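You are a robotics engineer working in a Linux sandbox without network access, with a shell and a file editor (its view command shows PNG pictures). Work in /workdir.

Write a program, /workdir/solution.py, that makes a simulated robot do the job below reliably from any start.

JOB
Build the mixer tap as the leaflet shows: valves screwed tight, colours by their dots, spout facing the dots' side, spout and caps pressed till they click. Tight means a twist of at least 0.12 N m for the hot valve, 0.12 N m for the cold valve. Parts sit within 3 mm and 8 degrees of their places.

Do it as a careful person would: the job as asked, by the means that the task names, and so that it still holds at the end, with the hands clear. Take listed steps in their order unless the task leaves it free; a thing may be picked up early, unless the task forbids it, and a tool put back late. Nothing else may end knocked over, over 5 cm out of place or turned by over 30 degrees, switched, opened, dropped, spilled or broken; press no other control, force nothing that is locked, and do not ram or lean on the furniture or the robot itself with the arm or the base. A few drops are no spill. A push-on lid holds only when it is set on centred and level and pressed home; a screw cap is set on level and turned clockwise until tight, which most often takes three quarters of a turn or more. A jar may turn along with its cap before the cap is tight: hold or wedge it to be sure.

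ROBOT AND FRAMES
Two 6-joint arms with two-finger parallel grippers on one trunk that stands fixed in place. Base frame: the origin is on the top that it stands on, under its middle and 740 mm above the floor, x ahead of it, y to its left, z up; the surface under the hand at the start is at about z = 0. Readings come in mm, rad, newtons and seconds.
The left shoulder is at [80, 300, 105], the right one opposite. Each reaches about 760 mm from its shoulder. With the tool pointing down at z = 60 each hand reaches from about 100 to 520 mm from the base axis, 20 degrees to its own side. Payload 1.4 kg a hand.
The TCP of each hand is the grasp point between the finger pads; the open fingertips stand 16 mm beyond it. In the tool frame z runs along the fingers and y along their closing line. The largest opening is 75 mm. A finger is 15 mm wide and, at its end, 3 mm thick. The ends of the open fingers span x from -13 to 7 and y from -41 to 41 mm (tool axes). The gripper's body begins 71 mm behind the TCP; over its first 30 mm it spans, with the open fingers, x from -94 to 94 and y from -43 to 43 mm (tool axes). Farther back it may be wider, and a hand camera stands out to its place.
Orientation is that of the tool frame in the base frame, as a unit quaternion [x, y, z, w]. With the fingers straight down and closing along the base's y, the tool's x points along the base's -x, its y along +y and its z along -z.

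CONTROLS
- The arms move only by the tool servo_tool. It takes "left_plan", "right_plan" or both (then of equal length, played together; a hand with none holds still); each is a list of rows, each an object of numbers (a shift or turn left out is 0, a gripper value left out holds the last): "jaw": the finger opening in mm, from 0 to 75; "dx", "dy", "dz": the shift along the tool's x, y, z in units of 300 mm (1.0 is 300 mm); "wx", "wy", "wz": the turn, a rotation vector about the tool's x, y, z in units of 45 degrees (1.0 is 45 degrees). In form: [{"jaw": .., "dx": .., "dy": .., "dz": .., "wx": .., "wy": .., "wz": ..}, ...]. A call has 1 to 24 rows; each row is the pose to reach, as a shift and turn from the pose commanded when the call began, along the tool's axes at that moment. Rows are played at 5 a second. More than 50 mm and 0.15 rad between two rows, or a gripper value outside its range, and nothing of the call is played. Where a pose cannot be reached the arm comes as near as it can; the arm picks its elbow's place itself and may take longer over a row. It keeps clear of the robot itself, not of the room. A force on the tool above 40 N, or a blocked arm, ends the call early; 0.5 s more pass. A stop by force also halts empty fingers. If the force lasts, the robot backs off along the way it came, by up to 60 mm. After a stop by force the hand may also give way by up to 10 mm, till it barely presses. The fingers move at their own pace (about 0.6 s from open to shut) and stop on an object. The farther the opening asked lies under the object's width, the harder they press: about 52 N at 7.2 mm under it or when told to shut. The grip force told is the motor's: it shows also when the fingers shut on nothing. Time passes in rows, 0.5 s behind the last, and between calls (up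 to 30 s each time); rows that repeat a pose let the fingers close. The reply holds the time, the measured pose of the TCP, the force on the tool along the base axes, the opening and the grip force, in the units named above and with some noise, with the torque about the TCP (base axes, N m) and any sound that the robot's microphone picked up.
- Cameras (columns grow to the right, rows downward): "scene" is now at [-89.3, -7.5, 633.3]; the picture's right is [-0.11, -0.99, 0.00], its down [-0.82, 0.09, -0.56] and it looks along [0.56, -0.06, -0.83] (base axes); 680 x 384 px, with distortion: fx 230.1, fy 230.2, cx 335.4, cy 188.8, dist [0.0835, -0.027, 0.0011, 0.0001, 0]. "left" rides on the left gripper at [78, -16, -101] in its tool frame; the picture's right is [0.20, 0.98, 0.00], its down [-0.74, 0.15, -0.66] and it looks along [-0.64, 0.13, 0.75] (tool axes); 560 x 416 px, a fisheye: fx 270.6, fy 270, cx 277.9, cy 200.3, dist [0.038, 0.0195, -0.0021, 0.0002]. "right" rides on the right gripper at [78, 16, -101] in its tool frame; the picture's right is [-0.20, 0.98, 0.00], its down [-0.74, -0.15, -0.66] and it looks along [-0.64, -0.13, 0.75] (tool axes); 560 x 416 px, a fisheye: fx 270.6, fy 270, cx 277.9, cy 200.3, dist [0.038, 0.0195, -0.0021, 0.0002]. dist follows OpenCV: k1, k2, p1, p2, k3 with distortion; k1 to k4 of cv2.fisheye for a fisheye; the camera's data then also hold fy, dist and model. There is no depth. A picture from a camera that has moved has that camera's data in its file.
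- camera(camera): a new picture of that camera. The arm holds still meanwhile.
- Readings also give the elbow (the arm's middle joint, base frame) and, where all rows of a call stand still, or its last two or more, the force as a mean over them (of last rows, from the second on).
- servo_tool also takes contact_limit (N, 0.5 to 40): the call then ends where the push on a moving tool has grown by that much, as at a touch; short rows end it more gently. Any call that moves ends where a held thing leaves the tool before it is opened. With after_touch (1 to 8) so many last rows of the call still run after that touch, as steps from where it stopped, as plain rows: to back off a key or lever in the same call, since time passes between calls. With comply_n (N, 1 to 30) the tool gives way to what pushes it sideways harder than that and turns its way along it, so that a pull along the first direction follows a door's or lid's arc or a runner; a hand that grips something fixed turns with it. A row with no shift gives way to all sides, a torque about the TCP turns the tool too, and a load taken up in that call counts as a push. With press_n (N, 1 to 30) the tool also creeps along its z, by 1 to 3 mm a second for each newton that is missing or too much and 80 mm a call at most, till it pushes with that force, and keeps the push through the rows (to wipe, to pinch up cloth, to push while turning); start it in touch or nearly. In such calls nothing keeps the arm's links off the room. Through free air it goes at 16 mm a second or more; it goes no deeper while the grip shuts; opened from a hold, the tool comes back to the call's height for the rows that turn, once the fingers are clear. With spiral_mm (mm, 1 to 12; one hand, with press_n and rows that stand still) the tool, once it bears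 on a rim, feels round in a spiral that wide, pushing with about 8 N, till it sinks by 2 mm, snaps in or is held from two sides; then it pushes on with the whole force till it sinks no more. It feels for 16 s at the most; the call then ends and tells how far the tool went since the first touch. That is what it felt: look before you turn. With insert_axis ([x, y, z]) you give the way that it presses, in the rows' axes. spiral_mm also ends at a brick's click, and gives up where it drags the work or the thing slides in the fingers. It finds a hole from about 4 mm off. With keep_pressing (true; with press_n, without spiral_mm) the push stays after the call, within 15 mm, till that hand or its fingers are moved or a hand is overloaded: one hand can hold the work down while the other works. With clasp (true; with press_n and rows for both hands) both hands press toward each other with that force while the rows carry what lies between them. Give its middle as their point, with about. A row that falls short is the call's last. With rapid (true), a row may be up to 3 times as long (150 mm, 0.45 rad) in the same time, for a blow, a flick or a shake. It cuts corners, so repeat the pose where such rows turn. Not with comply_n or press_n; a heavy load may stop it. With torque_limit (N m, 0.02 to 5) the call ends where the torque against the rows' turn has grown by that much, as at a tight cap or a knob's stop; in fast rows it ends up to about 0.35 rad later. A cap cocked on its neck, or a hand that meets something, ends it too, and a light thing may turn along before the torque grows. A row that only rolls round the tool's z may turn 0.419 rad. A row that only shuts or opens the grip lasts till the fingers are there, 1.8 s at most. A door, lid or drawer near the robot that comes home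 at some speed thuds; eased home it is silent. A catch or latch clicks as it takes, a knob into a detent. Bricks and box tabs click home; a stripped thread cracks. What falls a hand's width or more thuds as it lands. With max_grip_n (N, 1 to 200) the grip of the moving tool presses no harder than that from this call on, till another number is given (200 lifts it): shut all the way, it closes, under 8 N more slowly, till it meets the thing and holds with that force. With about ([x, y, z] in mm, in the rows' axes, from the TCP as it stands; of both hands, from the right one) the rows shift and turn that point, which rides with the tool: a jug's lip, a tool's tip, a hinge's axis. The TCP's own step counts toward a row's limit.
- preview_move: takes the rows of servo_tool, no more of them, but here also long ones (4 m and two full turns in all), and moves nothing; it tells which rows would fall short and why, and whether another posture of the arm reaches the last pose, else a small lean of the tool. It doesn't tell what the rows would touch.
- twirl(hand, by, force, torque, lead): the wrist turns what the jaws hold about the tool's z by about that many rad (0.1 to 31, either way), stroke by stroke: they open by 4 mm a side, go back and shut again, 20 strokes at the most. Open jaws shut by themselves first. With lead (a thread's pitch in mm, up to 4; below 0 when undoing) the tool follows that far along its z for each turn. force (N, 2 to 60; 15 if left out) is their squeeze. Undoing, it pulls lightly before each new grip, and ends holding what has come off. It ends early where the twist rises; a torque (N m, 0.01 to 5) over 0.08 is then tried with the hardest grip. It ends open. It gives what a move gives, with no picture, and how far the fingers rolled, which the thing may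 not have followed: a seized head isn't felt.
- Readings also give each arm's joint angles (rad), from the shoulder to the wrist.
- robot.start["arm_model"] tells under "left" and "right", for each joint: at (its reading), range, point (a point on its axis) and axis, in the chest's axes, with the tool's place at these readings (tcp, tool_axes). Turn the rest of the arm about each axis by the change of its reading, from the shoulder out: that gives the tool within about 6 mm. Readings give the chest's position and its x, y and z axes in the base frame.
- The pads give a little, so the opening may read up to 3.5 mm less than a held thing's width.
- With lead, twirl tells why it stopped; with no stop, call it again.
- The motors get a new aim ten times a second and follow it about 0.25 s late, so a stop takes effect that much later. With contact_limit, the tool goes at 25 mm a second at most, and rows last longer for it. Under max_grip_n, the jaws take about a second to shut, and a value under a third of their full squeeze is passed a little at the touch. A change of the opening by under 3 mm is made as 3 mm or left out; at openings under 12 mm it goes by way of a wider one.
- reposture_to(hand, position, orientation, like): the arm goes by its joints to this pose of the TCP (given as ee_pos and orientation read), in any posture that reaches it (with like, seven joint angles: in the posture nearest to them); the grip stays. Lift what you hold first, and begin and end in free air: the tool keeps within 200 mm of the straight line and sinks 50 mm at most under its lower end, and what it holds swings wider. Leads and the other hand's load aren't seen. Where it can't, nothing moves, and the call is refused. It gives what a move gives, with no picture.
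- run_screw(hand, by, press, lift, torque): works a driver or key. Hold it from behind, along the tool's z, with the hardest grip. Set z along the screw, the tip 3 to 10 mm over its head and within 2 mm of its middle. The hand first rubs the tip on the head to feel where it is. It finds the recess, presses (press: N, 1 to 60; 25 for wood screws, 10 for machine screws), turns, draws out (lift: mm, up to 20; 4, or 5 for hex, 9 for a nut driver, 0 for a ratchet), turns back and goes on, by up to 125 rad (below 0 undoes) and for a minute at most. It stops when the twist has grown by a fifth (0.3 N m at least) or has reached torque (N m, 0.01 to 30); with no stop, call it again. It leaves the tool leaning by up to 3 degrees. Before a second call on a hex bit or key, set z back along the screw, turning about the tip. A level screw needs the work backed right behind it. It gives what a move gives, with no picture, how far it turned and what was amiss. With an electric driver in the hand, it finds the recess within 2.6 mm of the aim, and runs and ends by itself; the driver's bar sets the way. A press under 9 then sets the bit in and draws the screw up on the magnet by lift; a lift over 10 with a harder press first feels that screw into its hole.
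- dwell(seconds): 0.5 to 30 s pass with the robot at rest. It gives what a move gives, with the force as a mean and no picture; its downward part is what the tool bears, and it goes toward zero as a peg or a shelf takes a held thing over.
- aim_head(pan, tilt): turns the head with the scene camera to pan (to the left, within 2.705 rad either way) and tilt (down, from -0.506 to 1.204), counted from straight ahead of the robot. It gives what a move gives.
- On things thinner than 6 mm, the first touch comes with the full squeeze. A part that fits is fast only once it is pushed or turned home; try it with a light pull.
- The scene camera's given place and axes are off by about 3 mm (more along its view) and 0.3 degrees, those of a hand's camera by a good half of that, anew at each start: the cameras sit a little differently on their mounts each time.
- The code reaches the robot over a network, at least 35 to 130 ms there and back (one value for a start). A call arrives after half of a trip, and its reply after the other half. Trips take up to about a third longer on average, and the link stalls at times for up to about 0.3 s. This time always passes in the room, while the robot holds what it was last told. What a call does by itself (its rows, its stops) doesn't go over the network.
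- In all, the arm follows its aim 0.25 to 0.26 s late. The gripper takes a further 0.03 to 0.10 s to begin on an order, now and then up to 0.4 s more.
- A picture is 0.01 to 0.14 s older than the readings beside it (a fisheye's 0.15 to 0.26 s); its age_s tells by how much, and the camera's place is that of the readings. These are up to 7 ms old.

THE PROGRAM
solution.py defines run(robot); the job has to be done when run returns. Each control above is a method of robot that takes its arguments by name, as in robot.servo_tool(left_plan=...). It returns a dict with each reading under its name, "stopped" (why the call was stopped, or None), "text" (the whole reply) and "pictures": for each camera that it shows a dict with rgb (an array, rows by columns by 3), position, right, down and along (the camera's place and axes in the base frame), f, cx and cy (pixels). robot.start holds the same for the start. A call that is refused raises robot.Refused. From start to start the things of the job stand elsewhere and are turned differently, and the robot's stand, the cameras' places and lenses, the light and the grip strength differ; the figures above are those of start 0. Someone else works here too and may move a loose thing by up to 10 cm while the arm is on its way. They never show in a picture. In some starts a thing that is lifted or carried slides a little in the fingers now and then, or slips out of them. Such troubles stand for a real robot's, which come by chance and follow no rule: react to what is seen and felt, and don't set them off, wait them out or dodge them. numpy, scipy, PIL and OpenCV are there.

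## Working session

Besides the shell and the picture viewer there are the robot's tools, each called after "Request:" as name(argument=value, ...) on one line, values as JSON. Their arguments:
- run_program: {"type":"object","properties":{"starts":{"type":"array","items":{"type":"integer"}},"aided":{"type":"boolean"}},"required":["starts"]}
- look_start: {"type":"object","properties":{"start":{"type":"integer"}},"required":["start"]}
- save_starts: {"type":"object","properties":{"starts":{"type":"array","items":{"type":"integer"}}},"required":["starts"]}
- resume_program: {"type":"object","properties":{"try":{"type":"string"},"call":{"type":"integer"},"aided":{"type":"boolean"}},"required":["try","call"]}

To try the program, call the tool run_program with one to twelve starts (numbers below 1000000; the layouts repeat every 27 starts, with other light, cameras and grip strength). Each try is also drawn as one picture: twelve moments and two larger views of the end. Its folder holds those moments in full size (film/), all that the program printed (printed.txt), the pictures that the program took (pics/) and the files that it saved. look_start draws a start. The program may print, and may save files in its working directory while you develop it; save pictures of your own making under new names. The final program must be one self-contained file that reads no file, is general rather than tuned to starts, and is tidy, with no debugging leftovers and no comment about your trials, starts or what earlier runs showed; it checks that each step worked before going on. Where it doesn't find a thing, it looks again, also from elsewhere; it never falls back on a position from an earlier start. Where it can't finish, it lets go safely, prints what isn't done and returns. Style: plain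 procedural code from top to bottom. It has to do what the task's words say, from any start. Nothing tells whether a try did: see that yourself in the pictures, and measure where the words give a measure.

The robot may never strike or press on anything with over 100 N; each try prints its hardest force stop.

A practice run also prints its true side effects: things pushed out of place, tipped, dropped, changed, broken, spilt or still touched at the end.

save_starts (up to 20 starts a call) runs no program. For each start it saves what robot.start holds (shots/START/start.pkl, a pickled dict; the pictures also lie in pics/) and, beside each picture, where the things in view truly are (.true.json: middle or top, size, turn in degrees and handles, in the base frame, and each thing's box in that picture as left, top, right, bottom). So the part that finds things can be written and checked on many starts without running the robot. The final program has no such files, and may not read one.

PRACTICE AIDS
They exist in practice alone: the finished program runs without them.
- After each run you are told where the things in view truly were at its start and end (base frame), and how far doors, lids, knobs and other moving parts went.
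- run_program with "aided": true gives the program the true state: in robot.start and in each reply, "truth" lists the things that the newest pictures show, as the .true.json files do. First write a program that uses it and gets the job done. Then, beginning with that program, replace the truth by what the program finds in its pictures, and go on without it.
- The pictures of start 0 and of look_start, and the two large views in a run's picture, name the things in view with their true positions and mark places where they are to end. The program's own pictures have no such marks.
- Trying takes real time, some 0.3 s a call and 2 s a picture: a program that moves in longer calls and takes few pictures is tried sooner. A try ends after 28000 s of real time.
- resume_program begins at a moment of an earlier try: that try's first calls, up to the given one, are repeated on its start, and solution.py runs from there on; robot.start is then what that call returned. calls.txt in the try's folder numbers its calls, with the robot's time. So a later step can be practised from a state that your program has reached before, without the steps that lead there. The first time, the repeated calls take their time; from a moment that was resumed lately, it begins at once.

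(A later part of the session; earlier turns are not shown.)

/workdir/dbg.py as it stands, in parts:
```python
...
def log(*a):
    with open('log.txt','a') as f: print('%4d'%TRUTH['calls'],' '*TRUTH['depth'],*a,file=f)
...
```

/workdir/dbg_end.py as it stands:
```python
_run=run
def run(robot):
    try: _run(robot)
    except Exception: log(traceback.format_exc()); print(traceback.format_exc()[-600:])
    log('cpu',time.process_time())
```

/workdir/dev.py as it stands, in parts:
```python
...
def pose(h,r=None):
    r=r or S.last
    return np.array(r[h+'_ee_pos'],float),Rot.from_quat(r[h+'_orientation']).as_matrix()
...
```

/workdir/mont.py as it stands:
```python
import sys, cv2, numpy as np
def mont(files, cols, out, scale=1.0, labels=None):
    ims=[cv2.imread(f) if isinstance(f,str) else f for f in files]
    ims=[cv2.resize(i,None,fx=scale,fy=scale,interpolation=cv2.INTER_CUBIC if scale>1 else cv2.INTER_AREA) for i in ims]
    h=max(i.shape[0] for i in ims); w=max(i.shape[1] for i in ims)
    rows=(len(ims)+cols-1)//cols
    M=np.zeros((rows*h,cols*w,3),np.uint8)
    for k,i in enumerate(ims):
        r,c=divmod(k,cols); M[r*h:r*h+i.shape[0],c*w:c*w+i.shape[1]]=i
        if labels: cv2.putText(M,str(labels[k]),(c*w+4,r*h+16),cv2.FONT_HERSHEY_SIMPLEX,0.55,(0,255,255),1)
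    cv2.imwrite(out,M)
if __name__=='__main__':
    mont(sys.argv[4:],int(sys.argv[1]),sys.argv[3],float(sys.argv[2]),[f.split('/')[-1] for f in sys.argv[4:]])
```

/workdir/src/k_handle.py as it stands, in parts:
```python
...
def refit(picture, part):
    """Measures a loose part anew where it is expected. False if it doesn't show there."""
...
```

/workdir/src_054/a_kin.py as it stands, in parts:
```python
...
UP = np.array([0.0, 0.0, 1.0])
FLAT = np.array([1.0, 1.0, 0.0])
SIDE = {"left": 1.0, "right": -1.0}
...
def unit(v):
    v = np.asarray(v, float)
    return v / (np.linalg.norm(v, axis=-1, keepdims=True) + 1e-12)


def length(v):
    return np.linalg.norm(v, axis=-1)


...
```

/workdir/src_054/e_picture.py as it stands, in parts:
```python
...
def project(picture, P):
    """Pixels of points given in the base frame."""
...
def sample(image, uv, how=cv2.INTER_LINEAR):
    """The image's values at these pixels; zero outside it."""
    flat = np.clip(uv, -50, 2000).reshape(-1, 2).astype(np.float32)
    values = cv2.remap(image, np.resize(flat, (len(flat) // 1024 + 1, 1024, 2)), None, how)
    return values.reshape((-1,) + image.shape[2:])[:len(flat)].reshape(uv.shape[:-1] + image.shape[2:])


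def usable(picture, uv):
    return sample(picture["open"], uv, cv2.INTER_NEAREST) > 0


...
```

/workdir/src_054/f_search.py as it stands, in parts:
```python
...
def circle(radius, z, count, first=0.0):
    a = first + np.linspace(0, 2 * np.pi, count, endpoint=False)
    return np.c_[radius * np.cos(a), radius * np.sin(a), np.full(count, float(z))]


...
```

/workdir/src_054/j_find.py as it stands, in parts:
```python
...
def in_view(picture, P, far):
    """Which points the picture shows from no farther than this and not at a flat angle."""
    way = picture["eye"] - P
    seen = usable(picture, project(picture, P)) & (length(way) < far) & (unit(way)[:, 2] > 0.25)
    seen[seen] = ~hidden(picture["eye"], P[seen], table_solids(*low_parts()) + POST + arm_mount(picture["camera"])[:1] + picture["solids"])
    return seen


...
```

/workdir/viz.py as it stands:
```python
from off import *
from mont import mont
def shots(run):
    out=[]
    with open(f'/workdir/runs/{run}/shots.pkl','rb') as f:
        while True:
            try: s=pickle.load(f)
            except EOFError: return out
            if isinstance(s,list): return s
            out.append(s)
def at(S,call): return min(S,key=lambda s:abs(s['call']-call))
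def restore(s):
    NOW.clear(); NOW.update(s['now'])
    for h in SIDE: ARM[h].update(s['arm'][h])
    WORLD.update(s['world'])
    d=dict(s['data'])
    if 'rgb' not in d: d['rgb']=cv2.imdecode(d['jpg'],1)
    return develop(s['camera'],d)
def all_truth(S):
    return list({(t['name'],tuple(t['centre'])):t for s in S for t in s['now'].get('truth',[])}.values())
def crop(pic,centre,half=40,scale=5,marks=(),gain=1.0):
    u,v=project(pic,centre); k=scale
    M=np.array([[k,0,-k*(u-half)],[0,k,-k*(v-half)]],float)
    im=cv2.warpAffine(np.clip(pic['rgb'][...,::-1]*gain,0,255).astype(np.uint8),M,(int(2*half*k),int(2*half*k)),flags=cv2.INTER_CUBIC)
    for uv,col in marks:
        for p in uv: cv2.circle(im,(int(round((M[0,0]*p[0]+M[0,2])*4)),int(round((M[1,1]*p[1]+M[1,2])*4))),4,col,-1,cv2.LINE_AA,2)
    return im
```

```bash
cd /workdir; cat src/j_find.py; cat h6.py; cat mk.sh; cat stress.py
```

```text
# ------------------------------------------------------------------ finding the loose parts

CLOSE = 310.0
VALVE_SECTION = np.array([(1, 8.75), (10, 8.75), (20, 12.5), (34, 10.7), (46, 6.5), (52, 3), (58, 3), (64, 3), (69, 3)])


def loose_parts(kind=None, side=None):
    return [part for part in WORLD["parts"] if part["pose"] and not part["seated"]
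            and kind in (None, part["kind"]) and (side is None or part["side"] in (None, side))]


def low_parts():
    return [part for part in loose_parts() if not part.get("in_stand")]


def is_known(part):
    return any(part is other for other in WORLD["parts"])


def forget(part):
    WORLD["parts"] = [other for other in WORLD["parts"] if other is not part]


def lying_valve(place):
    """A valve at rest with its middle over a place: on the table, or leaning on a fixture under one end."""
    along, radius = VALVE_SECTION.T
    P = place[0] + (along - 35)[:, None] * place[1][:, 0] + 3 * UP
    low = [shape for shape in table_solids(*WORLD["parts"]) if shape[0][2] < 14]
    z = radius + np.max([(solid_distance(shape, P) < 0) * 2 * shape[0][2] for shape in low], 0)
    lines = [np.polyfit(along[[i, j]], z[[i, j]], 1) for i in range(3) for j in range(3, len(z))]
    line = max(lines, key=lambda line: np.polyval(line, 26))
    axes = place[1] @ rot(1, np.arccos(np.clip(line[0], -0.7, 0.7)))
    return place[0] + np.polyval(line, 35) * UP - 35 * axes[:, 2], axes


def valve_side(picture, pose):
    """Hot or cold by the colour of a valve's collar; None if neither shows."""
    P = pose[0] + np.vstack([circle(4.8, z, 8) for z in (38, 42, 46)]) @ pose[1].T
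    red, blue = (evidence([picture], P, colour).mean() for colour in ("red", "blue"))
    return None if max(red, blue) < -0.55 else "hot" if red > blue else "cold"


def in_view(picture, P, far):
    """Which points the picture shows from no farther than this and not at a flat angle."""
    way = picture["eye"] - P
    seen = usable(picture, project(picture, P)) & (length(way) < far) & (unit(way)[:, 2] > 0.25)
    seen[seen] = ~hidden(picture["eye"], P[seen], table_solids(*low_parts()) + POST + arm_mount(picture["camera"])[:1] + picture["solids"])
    return seen


def well_shown(picture, kind, pose, far):
    P = load_balls(kind, pose)[:, :3]
    return usable(picture, project(picture, P)).mean() > 0.7 and in_view(picture, P, far).mean() > 0.4


def lowest_point(kind, pose):
    balls = load_balls(kind, pose)
    return min(balls[:, :3] - balls[:, 3:] * UP, key=lambda point: point[2])


def leaning_spouts(eye, flat):
    """Poses of a spout, nearer, farther or propped up, that look from the eye much like this flat one."""
    riser = flat[0] + 50 * flat[1][:, 2]
    poses = [shifted(flat, share * (riser - eye)) for share in (-0.02, 0.025, 0.05)]
    for roll in np.radians([-45, -22, 0, 22, 45]):
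        for pitch in np.radians([-20, 0, 20]):
            axes = flat[1] @ rot(1, pitch) @ rot(2, roll)
            pose = riser - 50 * axes[:, 2], axes
            poses.append(shifted(pose, -(eye - riser) / (eye - riser)[2] * lowest_point("spout", pose)[2]))
    return poses


def fallen_guesses(bare, centre, kind):
    """The ways in which a cover, a cap or the spout may have come to rest after a fall."""
    found = []
    if kind == "spout":
        foot, axes = shifted(WORLD["fixtures"]["stand"], HOLE_FLOOR * UP)
        found += [(kind, None, (foot, rot(2, angle) @ axes)) for angle in np.radians(np.arange(-40, 41, 10))]
        for name, way in (("left spout", -1), ("right spout", 1)):
            score, place = locate([bare], name, centre, 300, 3)[0]
            if score > 0.1:
                found += [(kind, None, pose) for pose in leaning_spouts(bare["eye"], on_side(kind, place[0], yaw_of(place[1]), way))]
    for name in {"cover": ["lying cover", "open cover"], "cap": ["hot cap", "cold cap"]}.get(kind, []):
        side = name.split()[0] if kind == "cap" else None
        for score, (spot, _) in locate([bare], name, centre, 330, 2, count=4):
            poses = [with_middle(kind, spot + MIDDLES[kind], rot(1, np.pi))]
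            poses += [on_side(kind, spot, yaw, 1) for yaw in YAWS[::2]] * (name != "open cover")
            found += [(kind, side, pose) for pose in poses] * (score > 0.05)
    return found


def resting_doubt(kind, pose, across, high, tilt):
    """Covariance of the pose of a part at rest. A fallen one may be turned or propped up more than was guessed."""
    if kind == "spout" and not is_upright(pose):
        tilt = 10 if middle(kind, pose)[2] > 16 else tilt
        return doubt(pose, middle(kind, pose), [across + 3, across + 3, high + 3], [tilt, tilt, 5])
    return doubt(pose, middle(kind, pose), [across, across, high], [tilt, tilt, 5 if kind == "valve" or is_upright(pose) else 12])


def guesses(picture):
    """Kinds, sides and poses of what may be parts in a picture."""
    solids = table_solids(*low_parts(), *(WORLD["fixtures"][name] for name in WORLD["fixtures"] if "wall" in name))
    bare = cover_solids(picture, solids + held_solids() + PLATES + POST[:2], 1.0)
    centre = (picture["eye"] + 130 * picture["axes"][:, 2]) * FLAT
    found = []
    if "block" in WORLD["fixtures"]:
        found += [("valve", None, chain(WORLD["fixtures"]["block"], (np.array([x, 0, HOLE_FLOOR]), np.eye(3)))) for x in BLOCK_HOLES]
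    for name in ("hot valve", "cold valve", "handle", "cover", "hot cap", "cold cap"):
        side, kind = name.split() if " " in name else (None, name)
        for score, place in locate([bare], name, centre, 330, 2.5, count=3 if side else 5):
            if score > 0.25 and kind == "valve":
                place = locate([bare], name, place[0], 6, 1, yaw_of(place[1]) + np.radians(np.arange(-12, 13, 2)))[0][1]
                found += [(kind, side, lying_valve((place[0], rot(2, aside) @ place[1]))) for aside in (-0.1, 0, 0.1)]
            elif score > 0.25:
                found.append((kind, side, place))
    for kind in WORLD["fallen"] - {part["kind"] for part in WORLD["parts"] if part["kind"] == "spout" and not (part["pose"] and not part["seated"])}:
        found += fallen_guesses(bare, centre, kind)
    return [guess for guess in found if well_shown(picture, guess[0], guess[2], 450)]


def looks_like_cover(picture, pose):
    """Whether an upright cover's top shows as a dark hole in a lighter rim, or a fallen one shows whole and bright."""
    if not is_upright(pose):
        whole = usable(picture, project(picture, middle("cover", pose) + circle(19, 0, 12))).all()
        return whole and (pose[1][2, 2] < -0.5 or evidence([picture], middle("cover", pose) + circle(7, 0, 9), "paper").mean() > -0.2)
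    hole, rim = (sample(picture["image"], project(picture, pose[0] + circle(r, z, 12) @ pose[1].T)).mean(1) for r, z in ((3.5, 26), (9.5, 25)))
    return np.percentile(rim, 10) > 0.25 + 1.5 * np.percentile(hole, 70)


def recognise(picture):
    """The loose parts whose outlines a picture from a hand shows."""
    others, fits, found = table_solids(*low_parts()) + held_solids(), [], []
    for kind, side, pose in guesses(picture):
        fallen = kind == "spout" or kind != "valve" and not is_upright(pose)
        fit = seek_outline(picture, kind, side, pose, resting_doubt(kind, pose, 4, 1, 1), others, 12 if fallen else 6, 2)
        if kind == "valve":
            side = valve_side(picture, fit["pose"])
        if (fit["share"] > max(LEAST_SHARE[kind], 0.45 * fallen) and fit["support"] > (70 if kind == "spout" else 22)
                and (kind != "valve" or side) and (kind != "cover" or looks_like_cover(picture, fit["pose"]))):
            rank = fit["merit"] + {"spout": 200 - 0.5 * min(middle(kind, pose)[2], 30), "valve": 30, "cover": 20}.get(kind, 0)
            fits.append((rank - 5 * fallen, kind, side, fit["pose"]))
    for _, kind, side, pose in sorted(fits, key=lambda row: -row[0]):
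        centre = middle(kind, pose)
        if all(solid_distance(shape, centre) > 6 and not kind == part["kind"] == "spout"
               for part in found for shape in moved(SOLIDS[part["kind"]], part["pose"])):
            found.append(dict(kind=kind, side=side, pose=pose, seated=False, range=length(centre - picture["eye"])))
    return found


def nearest_turn(kind, pose, like):
    """Of the poses in which a part looks the same, the one turned most like another."""
    axes = pose[1] @ rot(2, SYMMETRY[kind])
    return pose[0], axes[np.argmax((axes * like[1]).sum((1, 2)))]


def note_parts(picture):
    """Brings what is known of the loose parts up to date."""
    shown = []
    for new in recognise(picture):
        centre = middle(new["kind"], new["pose"])
        same = [part for part in loose_parts(new["kind"], new["side"])
                if part["kind"] == "spout" or length(middle(part["kind"], part["pose"]) - centre) < 25]
        if not same:
            WORLD["parts"].append(new)
        elif new["range"] < max(same[0]["range"], 230):
            same[0].update(new, pose=nearest_turn(new["kind"], new["pose"], same[0]["pose"]))
        shown.append(same[0] if same else new)
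    for part in low_parts():
        P = part["pose"][0] + MIDDLES[part["kind"]][2] * part["pose"][1][:, 2] + circle(5, 0, 6)
        if not any(part is other for other in shown) and in_view(picture, P, 400).all() and evidence([picture], P, "table").mean() > 0.6:
            forget(part)
    corners = (WORLD["unseen"][:, None] + circle(30, 8, 4)).reshape(-1, 3)
    WORLD["unseen"] = WORLD["unseen"][~in_view(picture, corners, 360).reshape(-1, 4).all(1)]


def note_fixtures(picture):
    """Looks for the valve block till it has been measured once, and measures it and the spout's stand better."""
    fixtures, doubts = WORLD["fixtures"], WORLD["doubts"]
    if "block" not in doubts:
        find_fixture(without([picture], "board", "stand", "leaflet"), "block", YAWS[:7:6], 0.6)
    for name, pose in [(name, fixtures[name]) for name in ("block", "stand") if name in fixtures]:
        cov = doubts.get(name, doubt(pose, pose[0], [7, 7, 0.01], [0.01, 0.01, 1.5]))
        if length(pose[0] - picture["eye"]) < 520 and in_view(picture, pose[0] + circle(26, 30, 8), 520).mean() > 0.5:
            blur = doubt(pose, picture["eye"], 1.5, 0.4)
            better = refine(picture, name, None, pose, cov, blur, table_solids(pose) + held_solids(), 16)
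            if better:
                fixtures[name], doubts[name] = better["pose"], better["cov"]
    for part in loose_parts("spout"):
        if part.get("in_stand"):
            part["pose"] = shifted(fixtures["stand"], HOLE_FLOOR * UP)


def take_note(picture):
    note_fixtures(picture)
    note_parts(picture)
    return picture


def look_at(target, near, far, *without):
    """A picture of a point from whichever free hand gets a view of it, or None."""
    for hand in sorted(SIDE, key=lambda hand: length(target - arm_foot(hand))):
        if ARM[hand]["calibrated"] and not ARM[hand]["held"] and park(OTHER[hand]):
            q, score = view_options(hand, target, near, far, *without)
            if any(travel(hand, q[k], 75) for k in np.argsort(-score)[:2]):
                return take_note(photograph(hand))
    return None


def inspect(part):
    """Looks at a part from close by, and forgets it if it isn't there."""
    target = middle(part["kind"], part["pose"])
    for near, far in ((150, 240), (200, CLOSE - 10)):
        part["range"] = 999
        look_at(target, near, far, part)
        if part["range"] < CLOSE or not is_known(part):
            return
    forget(part)


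def search_again(centre):
    """Counts the whole table as unseen, to be searched outward from a point."""
    cells = WORLD["cells"]
    free = np.min([solid_distance(shape, cells + 10 * UP) for shape in table_solids(*WORLD["parts"]) + POST], 0) > 0
    near = np.min([length(cells - arm_foot(hand)) for hand in SIDE], 0) < 800
    WORLD["unseen"] = cells[free & near][np.argsort(length(cells[free & near] - centre))]
    WORLD["search_centre"] = centre


def count_as_fallen(part, point):
    """Has a part searched for outward from a point, and from now on in all the ways in which it may lie."""
    forget(part)
    WORLD["fallen"].add(part["kind"])
    search_again(point * FLAT)


def find_parts(kind, side, count):
    """Loose parts of a kind, each seen from close by. Searches the table till there are that many."""
    while True:
        sure = [part for part in loose_parts(kind, side) if part["range"] < CLOSE]
        unsure = [part for part in loose_parts(kind, side) if part["range"] >= CLOSE]
        if len(sure) >= count or not (unsure or len(WORLD["unseen"])):
            return sure
        if unsure:
            inspect(min(unsure, key=lambda part: part["range"]))
        else:
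            cell, WORLD["unseen"] = WORLD["unseen"][0], WORLD["unseen"][1:]
            if not look_at(cell, 240, 330):
                WORLD["unseen"] = WORLD["unseen"][length(WORLD["unseen"] - cell) > 75]


def survey_parts():
    """Calibrates both arms on the board, then finds every part. False if neither arm could be calibrated."""
    WORLD["parts"].append(dict(kind="spout", side=None, pose=shifted(WORLD["fixtures"]["stand"], HOLE_FLOOR * UP),
                               seated=False, in_stand=True, range=0))
    pictures = []
    for hand in SIDE:
        park(OTHER[hand])
        pictures += calibrate(hand)
    pictures = [picture for picture in pictures if ARM[picture["camera"]]["calibrated"]]
    search_again(WORLD["board"][0])
    for note in (place_camera, note_fixtures, note_parts):
        for picture in pictures:
            note(picture)
    if pictures:
        for kind, side in dict.fromkeys((kind, side if kind in ("valve", "cap") else None) for kind, side in STEPS):
            find_parts(kind, side, 2 if kind in ("cover", "handle") else 1)
    WORLD["clutter"] = 26.0
    return bool(pictures)


# radial brightness profile of loose handles
from viz import *
R=np.arange(2,10.1,0.5); print(' '*34,' '.join('%4.1f'%r for r in R))
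for run in sys.argv[1:]:
  for s in shots(run):
    if s['camera'] in SIDE and s['call']>200 and not any(s['arm'][h]['held'] for h in SIDE):
        pic=None
        for p in s['world']['parts']:
            if p['kind']=='handle' and p['pose'] and not p['seated']:
                pic=pic or restore(s); c=p['pose'][0]; d=length(c-pic['eye'])
                if d<230 and usable(pic,project(pic,c+circle(12,17,8))).all():
                    t=min([t for t in s['now']['truth'] if t['name']=='cross handle'],key=lambda t:length(np.array(t['centre'])-c))
                    q=dict(p)
                    if not refit(pic,q): continue
                    pose=q['pose']; V=[sample(pic['image'],project(pic,pose[0]+circle(r,17,24)@pose[1].T)).mean(1) for r in R]
                    f=np.median(V[-5]); print('%s %3d t%3d d%3d el%2d f%.1f'%(run[4:],s['call'],t['tilt'],d,57.3*np.arcsin(unit(pic['eye']-c)[2]),f),' '.join('%4.2f'%(np.abs(v/f-1).mean()) for v in V))
#!/bin/sh
# mk.sh [final | file.py]
cd /workdir
if [ "$1" = final ]; then cat src/*.py > solution.py; else cat src/[a-y]_*.py dbg.py ${1:-src/z_run.py} dbg_end.py > solution.py; fi
python3 -m pyflakes solution.py 2>/dev/null | head; python3 -c "import solution"
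DROPS={}
_follow=follow
def follow(hand,corners,jaw=None):
    held=ARM[hand]['held']
    if held and 'feed' in TRUTH['tag'] and DROPS.get(held['kind']) and length(true_pose(hand,corners[-1])[0]-tool_pose(hand)[0])>90:
        DROPS[held['kind']]-=1; Q=np.vstack([joint_line(a,b) for a,b in zip(corners,corners[1:])]); k=int(len(Q)*DROPS['rng'].uniform(0.1,0.7))
        n=np.cumsum([len(joint_line(a,b)) for a,b in zip(corners,corners[1:])])
        _follow(hand,corners[:1+int((n<k).sum())]+[Q[k]]); log('DROP',held['kind'],held_pose(hand)[0]); set_jaw(hand,min(75,opening(hand)+25)); call('dwell',seconds=1)
        return False
    return _follow(hand,corners,jaw)
_survey_parts=survey_parts
def survey_parts():
    r=_survey_parts(); DROPS.update(WHAT,rng=np.random.default_rng(int(abs(tool_pose('left')[0][0]+tool_pose('right')[0][1])*100))); return r
```

```bash
cd /workdir; sed -i "s/s\['call'\]>200/s['call']>60/" h6.py; python3 h6.py runs/055_* | sort -k3,3 | cut -c1-125
```

```text
                                    2.0  2.5  3.0  3.5  4.0  4.5  5.0  5.5  6.0  6.5  7.0  7.5  8.0  8.5  9.0  9.5 10.0Traceback (most recent call last):
  File "/workdir/h6.py", line 5, in <module>
    for s in shots(run):
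             ~~~~~^^^^^
  File "/workdir/viz.py", line 5, in shots
    with open(f'/workdir/runs/{run}/shots.pkl','rb') as f:
         ~~~~^^^^^^^^^^^^^^^^^^^^^^^^^^^^^^^^^^^^^^^
FileNotFoundError: [Errno 2] No such file or directory: '/workdir/runs/runs/055_start59/shots.pkl'
```

```bash
cd /workdir; python3 h6.py 055_start59 055_start63 055_start69 055_start76 | sort -k3,3 | cut -c1-125
```

```text
                                    2.0  2.5  3.0  3.5  4.0  4.5  5.0  5.5  6.0  6.5  7.0  7.5  8.0  8.5  9.0  9.5 10.0
start59 109 t  0 d180 el19 f1.4 0.65 0.60 0.53 0.45 0.37 0.27 0.19 0.13 0.10 0.08 0.06 0.05 0.04 0.05 0.05 0.07 0.10
start59 132 t  0 d184 el19 f1.4 0.63 0.58 0.51 0.43 0.34 0.25 0.17 0.12 0.09 0.08 0.07 0.06 0.05 0.05 0.06 0.07 0.10
start59 202 t  0 d228 el15 f1.1 0.50 0.46 0.42 0.36 0.29 0.22 0.15 0.11 0.09 0.07 0.05 0.04 0.04 0.04 0.05 0.05 0.07
start59 231 t  0 d221 el80 f0.8 0.93 0.89 0.81 0.67 0.49 0.30 0.21 0.21 0.22 0.23 0.24 0.25 0.25 0.25 0.25 0.25 0.25
start63  85 t  0 d211 el68 f1.9 0.94 0.94 0.92 0.81 0.62 0.38 0.21 0.17 0.17 0.19 0.20 0.21 0.21 0.22 0.23 0.23 0.23
start63 174 t  0 d204 el80 f1.6 0.98 0.97 0.94 0.83 0.60 0.31 0.09 0.03 0.03 0.03 0.03 0.03 0.03 0.04 0.04 0.04 0.05
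start63 176 t  0 d188 el84 f1.6 0.99 0.98 0.94 0.82 0.58 0.29 0.09 0.04 0.04 0.04 0.04 0.05 0.05 0.05 0.05 0.05 0.05
start63 202 t  0 d196 el77 f0.9 0.47 0.54 0.60 0.64 0.68 0.72 0.75 0.78 0.78 0.77 0.74 0.69 0.67 0.66 0.66 0.66 0.66
start63 204 t  0 d182 el80 f1.3 0.93 0.91 0.89 0.81 0.59 0.27 0.20 0.20 0.20 0.21 0.22 0.24 0.25 0.26 0.27 0.27 0.28
start69 234 t  0 d187 el84 f1.9 1.00 0.98 0.92 0.77 0.54 0.28 0.11 0.08 0.07 0.08 0.08 0.09 0.09 0.09 0.09 0.09 0.09
start69 264 t  0 d171 el75 f0.4 0.81 0.81 0.80 0.74 0.55 0.29 0.31 0.34 0.35 0.35 0.36 0.37 0.39 0.41 0.43 0.44 0.42
start69 267 t  0 d176 el20 f1.3 0.45 0.43 0.40 0.36 0.32 0.27 0.23 0.19 0.16 0.13 0.11 0.09 0.07 0.06 0.06 0.05 0.05
start69 334 t  0 d176 el19 f1.5 0.70 0.63 0.55 0.46 0.35 0.25 0.16 0.10 0.07 0.05 0.04 0.03 0.02 0.02 0.03 0.05 0.09
start76 144 t  0 d178 el19 f1.6 0.72 0.67 0.60 0.50 0.39 0.29 0.20 0.12 0.07 0.05 0.04 0.03 0.03 0.04 0.04 0.06 0.09
start76 152 t  0 d178 el22 f1.7 0.81 0.75 0.67 0.55 0.41 0.27 0.16 0.10 0.06 0.04 0.03 0.03 0.03 0.04 0.05 0.07 0.11
start76 183 t  0 d178 el19 f1.4 0.74 0.67 0.59 0.48 0.35 0.23 0.13 0.08 0.04 0.03 0.04 0.04 0.04 0.05 0.05 0.07 0.10
start59 168 t180 d183 el36 f2.2 0.45 0.43 0.40 0.37 0.35 0.33 0.32 0.31 0.28 0.25 0.21 0.17 0.15 0.14 0.15 0.17 0.22
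start59 199 t180 d183 el73 f1.0 0.94 0.94 0.90 0.80 0.63 0.42 0.26 0.17 0.23 0.31 0.37 0.40 0.41 0.43 0.45 0.46 0.44
start63 141 t180 d219 el63 f1.5 0.93 0.89 0.82 0.68 0.57 0.53 0.47 0.36 0.26 0.21 0.19 0.18 0.18 0.19 0.19 0.19 0.19
start63 143 t180 d178 el20 f1.3 0.26 0.23 0.19 0.16 0.14 0.13 0.14 0.15 0.16 0.19 0.22 0.27 0.31 0.33 0.33 0.31 0.29
start69 301 t180 d177 el20 f1.2 0.39 0.35 0.30 0.26 0.23 0.21 0.19 0.17 0.14 0.12 0.12 0.12 0.12 0.13 0.14 0.15 0.16
```

```bash
cd /workdir; cat viz.py; cat > h7.py <<'E'
# crops of loose handles, rectified to their top face, with true tilt
from viz import *
import cv2
tiles={0:[],180:[]}
for run in sys.argv[1:]:
  for s in shots(run):
    if s['camera'] in SIDE and s['call']>60:
        pic=None
        for p in s['world']['parts']:
            if p['kind']=='handle' and p['pose'] and not p['seated']:
                pic=pic or restore(s); c=p['pose'][0]; d=length(c-pic['eye'])
                if d<260 and usable(pic,project(pic,c+circle(12,17,8))).all():
                    t=min([t for t in s['now']['truth'] if t['name']=='cross handle'],key=lambda t:length(np.array(t['centre'])-c))
                    q=dict(p)
                    if length((np.array(t['centre'])-c)*FLAT)>15 or not refit(pic,q): continue
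                    uv=project(pic,q['pose'][0]+9*UP); r=int(270*34/d); x,y=np.round(uv).astype(int).ravel()[:2]
                    im=cv2.copyMakeBorder(s['rgb'],80,80,80,80,0)[y+80-r:y+80+r,x+80-r:x+80+r]
                    im=cv2.resize(im,(200,200),interpolation=cv2.INTER_CUBIC).copy()
                    cv2.putText(im,'%s %d t%d el%d'%(run[9:],s['call'],t['tilt'],57.3*np.arcsin(unit(pic['eye']-c)[2])),(2,12),0,0.45,(255,255,0),1)
                    tiles[180 if t['tilt']>90 else 0].append(im)
T=tiles[180][:14]+tiles[0][:21-len(tiles[180][:14])]; T+=[np.zeros((200,200,3),np.uint8)]*(-len(T)%7)
cv2.imwrite('h7.png',np.vstack([np.hstack(T[i:i+7]) for i in range(0,len(T),7)])[...,::-1]); print(len(tiles[180]),len(tiles[0]))
E
python3 h7.py 054_start76 055_start59 055_start63 055_start69 055_start76
```

```text
from off import *
from mont import mont
def shots(run):
    out=[]
    with open(f'/workdir/runs/{run}/shots.pkl','rb') as f:
        while True:
            try: s=pickle.load(f)
            except EOFError: return out
            if isinstance(s,list): return s
            out.append(s)
def at(S,call): return min(S,key=lambda s:abs(s['call']-call))
def restore(s):
    NOW.clear(); NOW.update(s['now'])
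    for h in SIDE: ARM[h].update(s['arm'][h])
    WORLD.update(s['world'])
    d=dict(s['data'])
    if 'rgb' not in d: d['rgb']=cv2.imdecode(d['jpg'],1)
    return develop(s['camera'],d)
def all_truth(S):
    return list({(t['name'],tuple(t['centre'])):t for s in S for t in s['now'].get('truth',[])}.values())
def crop(pic,centre,half=40,scale=5,marks=(),gain=1.0):
    u,v=project(pic,centre); k=scale
    M=np.array([[k,0,-k*(u-half)],[0,k,-k*(v-half)]],float)
    im=cv2.warpAffine(np.clip(pic['rgb'][...,::-1]*gain,0,255).astype(np.uint8),M,(int(2*half*k),int(2*half*k)),flags=cv2.INTER_CUBIC)
    for uv,col in marks:
        for p in uv: cv2.circle(im,(int(round((M[0,0]*p[0]+M[0,2])*4)),int(round((M[1,1]*p[1]+M[1,2])*4))),4,col,-1,cv2.LINE_AA,2)
    return imTraceback (most recent call last):
  File "/workdir/h7.py", line 17, in <module>
    im=cv2.copyMakeBorder(s['rgb'],80,80,80,80,0)[y+80-r:y+80+r,x+80-r:x+80+r]
                          ~^^^^^^^
KeyError: 'rgb'
```

```bash
cd /workdir; sed -i "s/s\['rgb'\]/pic['rgb']/" h7.py; python3 h7.py 054_start76 055_start59 055_start63 055_start69 055_start76
```

```text
7 33
```

View /workdir/h7.png

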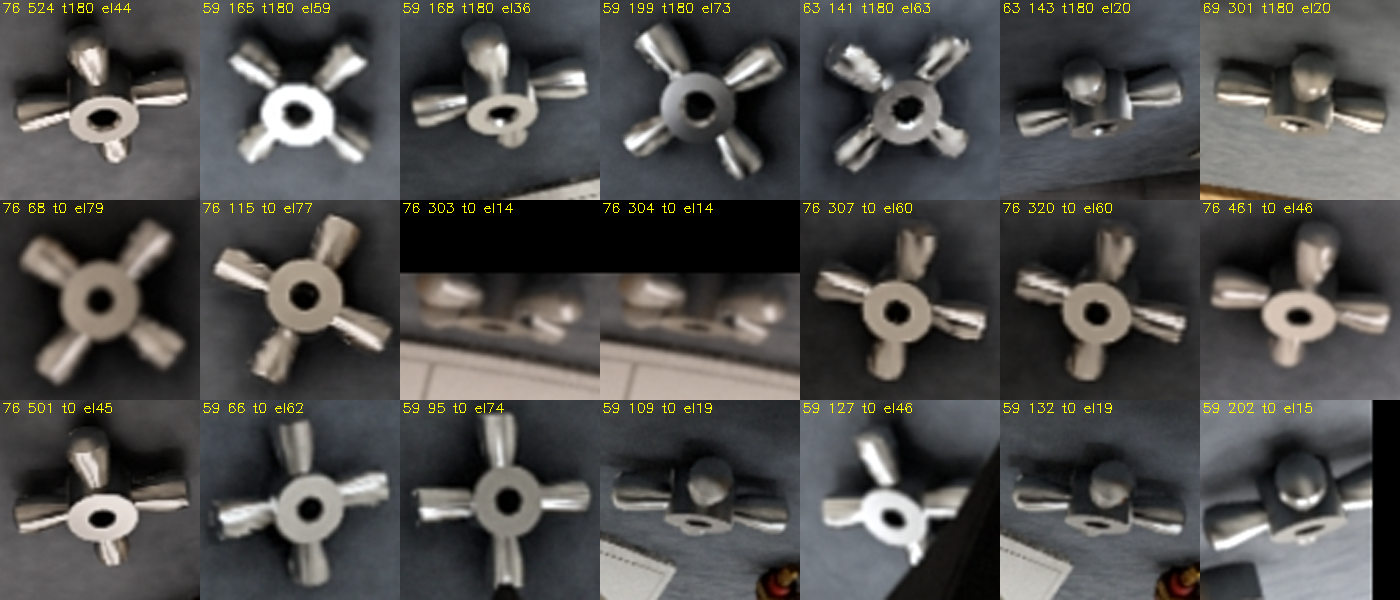

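```bash
cd /workdir; cat > h8.py <<'E'
from viz import *
def chamfer(picture,pose,r=5.3):
    def ring(r,shifts): return sample(picture['image'],project(picture,(pose[0]+(circle(r,17,24)+shifts[:,None])@pose[1].T).reshape(-1,3))).mean(1).reshape(len(shifts),-1)
    shifts=np.vstack([circle(k,0,8) for k in (0,0.35,0.7)])
    a,b=ring(r,shifts),ring(7.6,shifts)
    return np.abs(np.log((a+0.05)/(b+0.05))).mean(1).min(), np.log((a+0.05)/(b+0.05)).std(1).min(), b.mean()
rows=[]
for run in sys.argv[1:]:
  for s in shots(run):
    if s['camera'] in SIDE and s['call']>60:
        pic=None
        for p in s['world']['parts']:
            if p['kind']=='handle' and p['pose'] and not p['seated']:
                c=p['pose'][0]
                pic=pic or restore(s); d=length(c-pic['eye']); el=57.3*np.arcsin(unit(pic['eye']-c)[2])
                if d<260 and el>35 and in_view(pic,c+circle(12,17,8),300).all():
                    t=min([t for t in s['now']['truth'] if t['name']=='cross handle'],key=lambda t:length(np.array(t['centre'])-c),default=None)
                    q=dict(p)
                    if not t or length((np.array(t['centre'])-c)*FLAT)>15 or not refit(pic,q): continue
                    print('t%3d %s %3d d%3d el%2d'%(t['tilt'],run,s['call'],d,el),' | '.join('%4.2f %4.2f'%chamfer(pic,q['pose'],r)[:2] for r in (5,5.3,5.6)),'f%.1f'%chamfer(pic,q['pose'])[2])
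E
python3 h8.py $(ls runs | grep "^05[45]_start") > h8.txt; grep t180 h8.txt; echo; grep -v t180 h8.txt | wc -l; grep -v t180 h8.txt | sed 's/t  0/t0/' | sort -k9,9 -n -r | head -30
```

```text
t180 054_start76 524 d186 el44 0.42 0.09 | 0.30 0.08 | 0.21 0.05 f1.7
t180 055_start59 165 d243 el59 0.33 0.08 | 0.22 0.06 | 0.14 0.05 f2.6
t180 055_start59 168 d183 el36 0.48 0.66 | 0.48 0.69 | 0.46 0.67 f2.0
t180 055_start59 199 d183 el73 0.32 0.31 | 0.25 0.31 | 0.22 0.31 f1.1
t180 055_start63 141 d219 el63 0.26 0.23 | 0.18 0.20 | 0.14 0.16 f1.5

77
t0 054_start63 428 d185 el36 0.30 0.27 | 0.22 0.24 | 0.16 0.20 f0.5
t0 055_start63 202 d196 el77 0.22 0.25 | 0.20 0.22 | 0.17 0.20 f1.0
t0 054_start74 316 d234 el35 0.19 0.07 | 0.11 0.06 | 0.06 0.04 f1.1
t0 054_start73  78 d255 el61 0.19 0.03 | 0.11 0.03 | 0.06 0.02 f1.8
t0 054_start72 485 d248 el43 0.17 0.04 | 0.11 0.04 | 0.07 0.03 f1.4
t0 054_start63 297 d247 el36 0.17 0.05 | 0.11 0.04 | 0.07 0.04 f1.2
t0 054_start61 412 d178 el45 0.18 0.05 | 0.11 0.05 | 0.07 0.04 f2.4
t0 055_start76  74 d243 el81 0.16 0.04 | 0.10 0.03 | 0.05 0.02 f1.2
t0 055_start69 133 d255 el59 0.16 0.04 | 0.10 0.02 | 0.05 0.02 f1.8
t0 055_start59  66 d259 el62 0.17 0.03 | 0.10 0.03 | 0.05 0.02 f2.7
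t0 054_start76 461 d184 el46 0.17 0.05 | 0.10 0.04 | 0.06 0.03 f2.0
t0 054_start76  68 d241 el79 0.17 0.03 | 0.10 0.02 | 0.06 0.01 f1.3
t0 054_start72 490 d184 el45 0.20 0.07 | 0.10 0.05 | 0.05 0.03 f1.8
t0 054_start63 179 d251 el49 0.17 0.05 | 0.10 0.04 | 0.06 0.03 f1.9
t0 055_start59 127 d252 el46 0.14 0.04 | 0.09 0.03 | 0.06 0.03 f2.4
t0 055_start59  95 d245 el74 0.17 0.04 | 0.09 0.02 | 0.04 0.02 f1.6
t0 054_start76 320 d254 el60 0.16 0.05 | 0.09 0.03 | 0.04 0.02 f2.3
t0 054_start71 444 d193 el72 0.16 0.08 | 0.09 0.08 | 0.07 0.08 f0.5
t0 054_start63 110 d252 el41 0.15 0.05 | 0.09 0.04 | 0.06 0.03 f1.3
t0 054_start63  69 d223 el80 0.19 0.04 | 0.09 0.03 | 0.03 0.02 f1.2
t0 054_start61  63 d252 el56 0.15 0.02 | 0.09 0.02 | 0.06 0.01 f1.4
t0 054_start59  63 d254 el82 0.17 0.04 | 0.09 0.03 | 0.04 0.02 f1.7
t0 054_start57 426 d254 el43 0.15 0.05 | 0.09 0.04 | 0.05 0.03 f1.4
t0 055_start76 112 d243 el81 0.16 0.04 | 0.08 0.04 | 0.04 0.03 f1.0
t0 055_start63  71 d257 el78 0.15 0.03 | 0.08 0.02 | 0.04 0.02 f1.8
t0 054_start76 307 d254 el60 0.15 0.05 | 0.08 0.03 | 0.04 0.02 f2.2
t0 054_start74  63 d258 el75 0.15 0.03 | 0.08 0.02 | 0.03 0.01 f1.4
t0 054_start73 500 d185 el45 0.16 0.05 | 0.08 0.04 | 0.04 0.03 f2.0
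t0 054_start73  85 d257 el66 0.16 0.05 | 0.08 0.03 | 0.04 0.02 f1.7
t0 054_start72 117 d247 el77 0.17 0.05 | 0.08 0.04 | 0.04 0.04 f1.4
```

```bash
cd /workdir; grep -n "def view_options" -A32 src/*.py | cut -d- -f3- ; cat dbg.py dbg_end.py | head -90; cat sub.py
```

```text
src/i_calibrate.py:6:def view_options(hand, target, near, far, *without, openness=3):
    """Joint readings from which the hand's camera sees a point past the fingers, each with a score."""
    count = 12000
    axes = turn(RANDOM.normal(0, 0.55, (count, 3)) * FLAT) @ tool_axes(RANDOM.uniform(-np.pi, np.pi, count), 0)
    sight = RANDOM.uniform([-0.52, -0.45, 1], [-0.22, 0.45, 1], (count, 3))
    distance = RANDOM.uniform(near, far, count)
    eye = target - distance[:, None] * (axes @ unit(sight)[..., None])[..., 0]
    q, room = joints_for(hand, (eye - axes @ ARM[hand]["mount"][0], axes))
    score = 2 * unit(eye - target)[:, 2] - distance / 200 - np.abs(sight[:, 1]) - 5
    for barred in ARM[hand]["barred"]:
        room[length((q - barred) * LEVERS) < 45] = 0
    good = np.nonzero((room > 0.04) & (eye[:, 2] > 0.3 * distance))[0][:600]
    if len(good):
        margin, slack = (14, 0.02) if ARM[hand]["calibrated"] else (35, 0.08)
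        gaps = clearance(hand, q[good], 75, obstacles(hand), slack=slack)
        score[good] += np.minimum(gaps[:, 1], 40) / 25
        good = good[(gaps > [margin + WORLD["clutter"], margin]).all(1)]
    blocking = obstacles(hand, *without) + POST + arm_mount(hand)[:1]
    spots = target + np.vstack([circle(10, 0, 6), np.zeros(3)])
    shown = np.mean([~hidden(eye[good], np.tile(spot, (len(good), 1)), blocking, 6) for spot in spots], 0)
    return q[good], score[good] + openness * shown


def solve_calibration():
    """Fits the board's place and both arms' errors to all the views of the board so far."""
    views, guess = WORLD["board_views"], WORLD["board_guess"]

    def unpack(x):
        fixes = {}
        for hand, values in zip(SIDE, (x[3:18], x[18:])):
            fixes[hand] = fix = values * FIX_SPREAD
            fix[6:9] -= forward(hand, HOME + fix[:6])[0][0] - forward(hand, HOME)[0][0]
        return (guess[0] + 5 * x[:3] * FLAT, rot(2, 0.02 * x[2]) @ guess[1]), fixes
import pickle,time,traceback,os
np.set_printoptions(precision=1,suppress=True,linewidth=170)
KINDS={'valve cover':'cover','cross handle':'handle','hot valve':'valve','cold valve':'valve','index cap':'cap','spout':'spout'}
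SHOTS=[]; TRUTH={'calls':0,'depth':0,'tag':[]}
def log(*a):
    with open('log.txt','a') as f: print('%4d'%TRUTH['calls'],' '*TRUTH['depth'],*a,file=f)
def state():
    return dict(now={k:v for k,v in NOW.items() if k not in('robot','pictures','heard','arm_model')},call=TRUTH['calls'],
        arm={h:dict(ARM[h],held=ARM[h]['held'] and dict(ARM[h]['held']),barred=list(ARM[h]['barred'])) for h in SIDE},world=dict(WORLD,fixtures=dict(WORLD['fixtures']),parts=[dict(p) for p in WORLD['parts']],board_views=[]))
_photograph=photograph
def photograph(camera):
    p=_photograph(camera); d=dict(NOW['pictures'][camera]); d['jpg']=cv2.imencode('.png',d.pop('rgb'))[1]
    with open('shots.pkl','ab') as f: pickle.dump(dict(state(),camera=camera,data=d,tag='/'.join(TRUTH['tag'])),f)
    return p
_call=call
def call(name,**k):
    TRUTH['calls']+=1; r=_call(name,**k); t=r['text']
    if r['stopped'] or 'out of reach' in t: log('STOP',r['stopped'],[l[:200] for l in t.split('\n') if 'out of reach' in l] or (t[:200] if r['stopped']=='refused' else ''))
    if 'press_n' in k: log('PRESS',('spiral' if 'spiral_mm' in k else k['press_n']),where([h for h in SIDE if h+'_plan' in k][0]),[l[:200] for l in t.split('\n') if not l.startswith(('left','right','chest','head','t:','truth'))])
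    for l in t.split('\n'):
        if any(w in l.lower() for w in('sound','click','thud','crack','heard')): log('SOUND',l[:200])
    return r
def brief(v):
        if 'blur' in v: return '[%.2f, %.3f, %.1f]'%(v['high'],v['yaw'],np.degrees(v['blur']))
        if 'share' in v and 'merit' in v: return 'fit %.2f/%d'%(v['share'],v['support'])
        if 'way' in v: return 'plan %s drag s%.1f g%.1f tool %s lean %d y_z %.2f shift %s'%(v['hand'],v['score'],v['gain'],v['tool'][0],np.degrees(np.arccos(-v['tool'][1][2,2])),v['tool'][1][2,1],v['way'][-1])
        if 'tool' in v: return 'plan %s w%d j%d s%.1f tool %s lean %d%s'%(v['hand'],v['width'],v['jaw'],v['score'],v['tool'][0],np.degrees(np.arccos(-v['tool'][1][2,2])),' spot %s'%v['spot'][0] if 'spot' in v else '')
        if 'kind' in v: return '%s %s %s'%(v['side'] or '',v['kind'],brief(v['pose']))
        return 'pic' if 'camera' in v else 'dict'
    if isinstance(v,tuple) and len(v)==2 and isinstance(v[1],np.ndarray) and v[1].shape==(3,3): return '%s t%.0f'%(v[0],np.degrees(tilt_of(v[1])))
    if isinstance(v,(list,tuple)): return '['+', '.join(brief(x) for x in v[:6])+']'
    return '%.2f'%v if isinstance(v,float) else str(v)
def traced(name,enter=False,extra=None):
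    fn=globals()[name]
    def w(*a,**k):
        s=' '.join(brief(x) for x in a)
        if enter: log(name,s)
        TRUTH['depth']+=1; TRUTH['tag'].append(name)
        try: r=fn(*a,**k)
        finally: TRUTH['depth']-=1; TRUTH['tag'].pop()
        log(name if enter else name+' '+s,'->',brief(r),extra(*a) if extra else ''); return r
    globals()[name]=w
_set_jaw=set_jaw
def set_jaw(hand,jaw,force=200):
    w=_set_jaw(hand,jaw,force)
    if jaw==0 and 'screw_down' not in TRUTH['tag']: log('grip %.1f'%w,where(hand))
    return w
def true_of(kind): return [(t['centre'],t['yaw'],t['tilt']) for t in NOW.get('truth',[]) if KINDS.get(t['name'])==kind]
def held_note(pic):
    h=ARM[pic['camera']]['held']; d=chain(inverse(h['gripped']),h['in_hand']); G=h['gripped'][1]
    return 'shift %s turn %s'%(h['in_hand'][0]+h['in_hand'][1][:,2]*10-h['gripped'][0]-G[:,2]*10,np.degrees(G@turn_vector(d[1])))
def where(hand,*a):
    return 'at %s F %s w %.1f'%(tool_pose(hand)[0],np.array(NOW[hand+'_ft_force']),opening(hand))
for n in('mount','square_up','take_again','turn_by','back_out','press_again','drag','pick_up','put_down','put_in_place','screw_down','inspect','feed'): traced(n,True)
for n in('survey_station','survey_parts','plan_for','refit','off_seat','stroke_plan','look_at'): traced(n)
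traced('calibrate',extra=lambda h:(ARM[h]['calibrated'],np.degrees(ARM[h]['fix'][:6])))
def tnote(h):
    k=ARM[h]['held'] and ARM[h]['held']['kind']; b=WORLD['board']
    return ['%s y%d t%d'%(chain(inverse(b),(np.array(c),np.eye(3)))[0],(y-np.degrees(yaw_of(b[1]))+180)%360-180,t) for c,y,t in true_of(k or 'spout') if length((np.array(c)-tool_pose(h)[0])*FLAT)<70]
_watch=watch
def watch(h,p,m):
    r=_watch(h,p,m); log('watch ->',r,'eye %s'%chain(inverse(WORLD['board']),true_camera(OTHER[h],joints(OTHER[h])))[0].round()); return r
_observe=observe
def observe(h,camera,board,cov):
    r=_observe(h,camera,board,cov); l=chain(inverse(board),held_pose(h))
    log('observe','own' if h==camera else 'oth','->','None' if r is None else 'sd %.1f'%least_sure(r)[0],TRUTH['b'],'foot',l[0],'t%.1f y%.1f'%(np.degrees(tilt_of(l[1])),np.degrees(yaw_of(l[1]))),*tnote(h)); return r
_measure_held=measure_held
def measure_held(h,pic,*a):
    g=ARM[h]['held']['in_hand']; r=_measure_held(h,pic,*a); n=ARM[h]['held']['in_hand']
    if 'feed' not in TRUTH['tag']: log('measure_held ->',r is not None,'shift',n[0]-g[0],'turn',np.degrees(turn_vector(n[1]@g[1].T)))
    return r
traced('lower',extra=where); traced('press_home',True,extra=where); traced('face_front',True,extra=lambda h,p:tnote(h))
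_board_in=board_in
def board_in(pic):
    r=_board_in(pic); TRUTH['b']='b?' if r[0] is WORLD['board'] else 'b%.1f'%least_sure(carried(r[1],61*UP))[0]; return r
_send=send
def send(hand,*a,**k):
    r=_send(hand,*a,**k)
    if TRUTH['tag'][-1:]==['press_home'] and not NOW['clicked']: log('push',where(hand),'turn',np.degrees(turn_vector(read_pose(hand)[1]@ARM[hand]['aim'][1].T)) if ARM[hand]['aim'] else '')
    return r
_mount=mount
def mount(*a):
    with open('state_%s_%s.pkl'%(a[0],a[1] if len(a)<3 else 'loose'),'wb') as f: pickle.dump((ARM,WORLD,TRUTH['calls']),f)
    log('parts',[brief(p) for p in loose_parts()]); return _mount(*a)
def resume(robot,path,step):
    A,W,c=pickle.load(open('/workdir/runs/%s/state_%s_%s.pkl'%(path,*step),'rb')); NOW.update(robot.start,robot=robot); ARM.update(A); WORLD.update(W); TRUTH['calls']=c
    if 'left_ee_pos' not in NOW: call('dwell',seconds=.5)
    return STEPS[STEPS.index(step):]
def resume_at(robot,path,call_no):
def _p(f): return '/workdir/src/'+f+('' if f.endswith('.py') else '.py')
def sub(f,a,b,n=1):
    s=open(_p(f)).read(); assert a in s,(f,a); open(_p(f),'w').write(s.replace(a,b) if n==0 else s.replace(a,b,n))
def swap(f,start,end,new):
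    s=open(_p(f)).read(); a=s.index(start); b=s.index(end,a+1) if end else len(s); open(_p(f),'w').write(s[:a]+new+s[b:])
```

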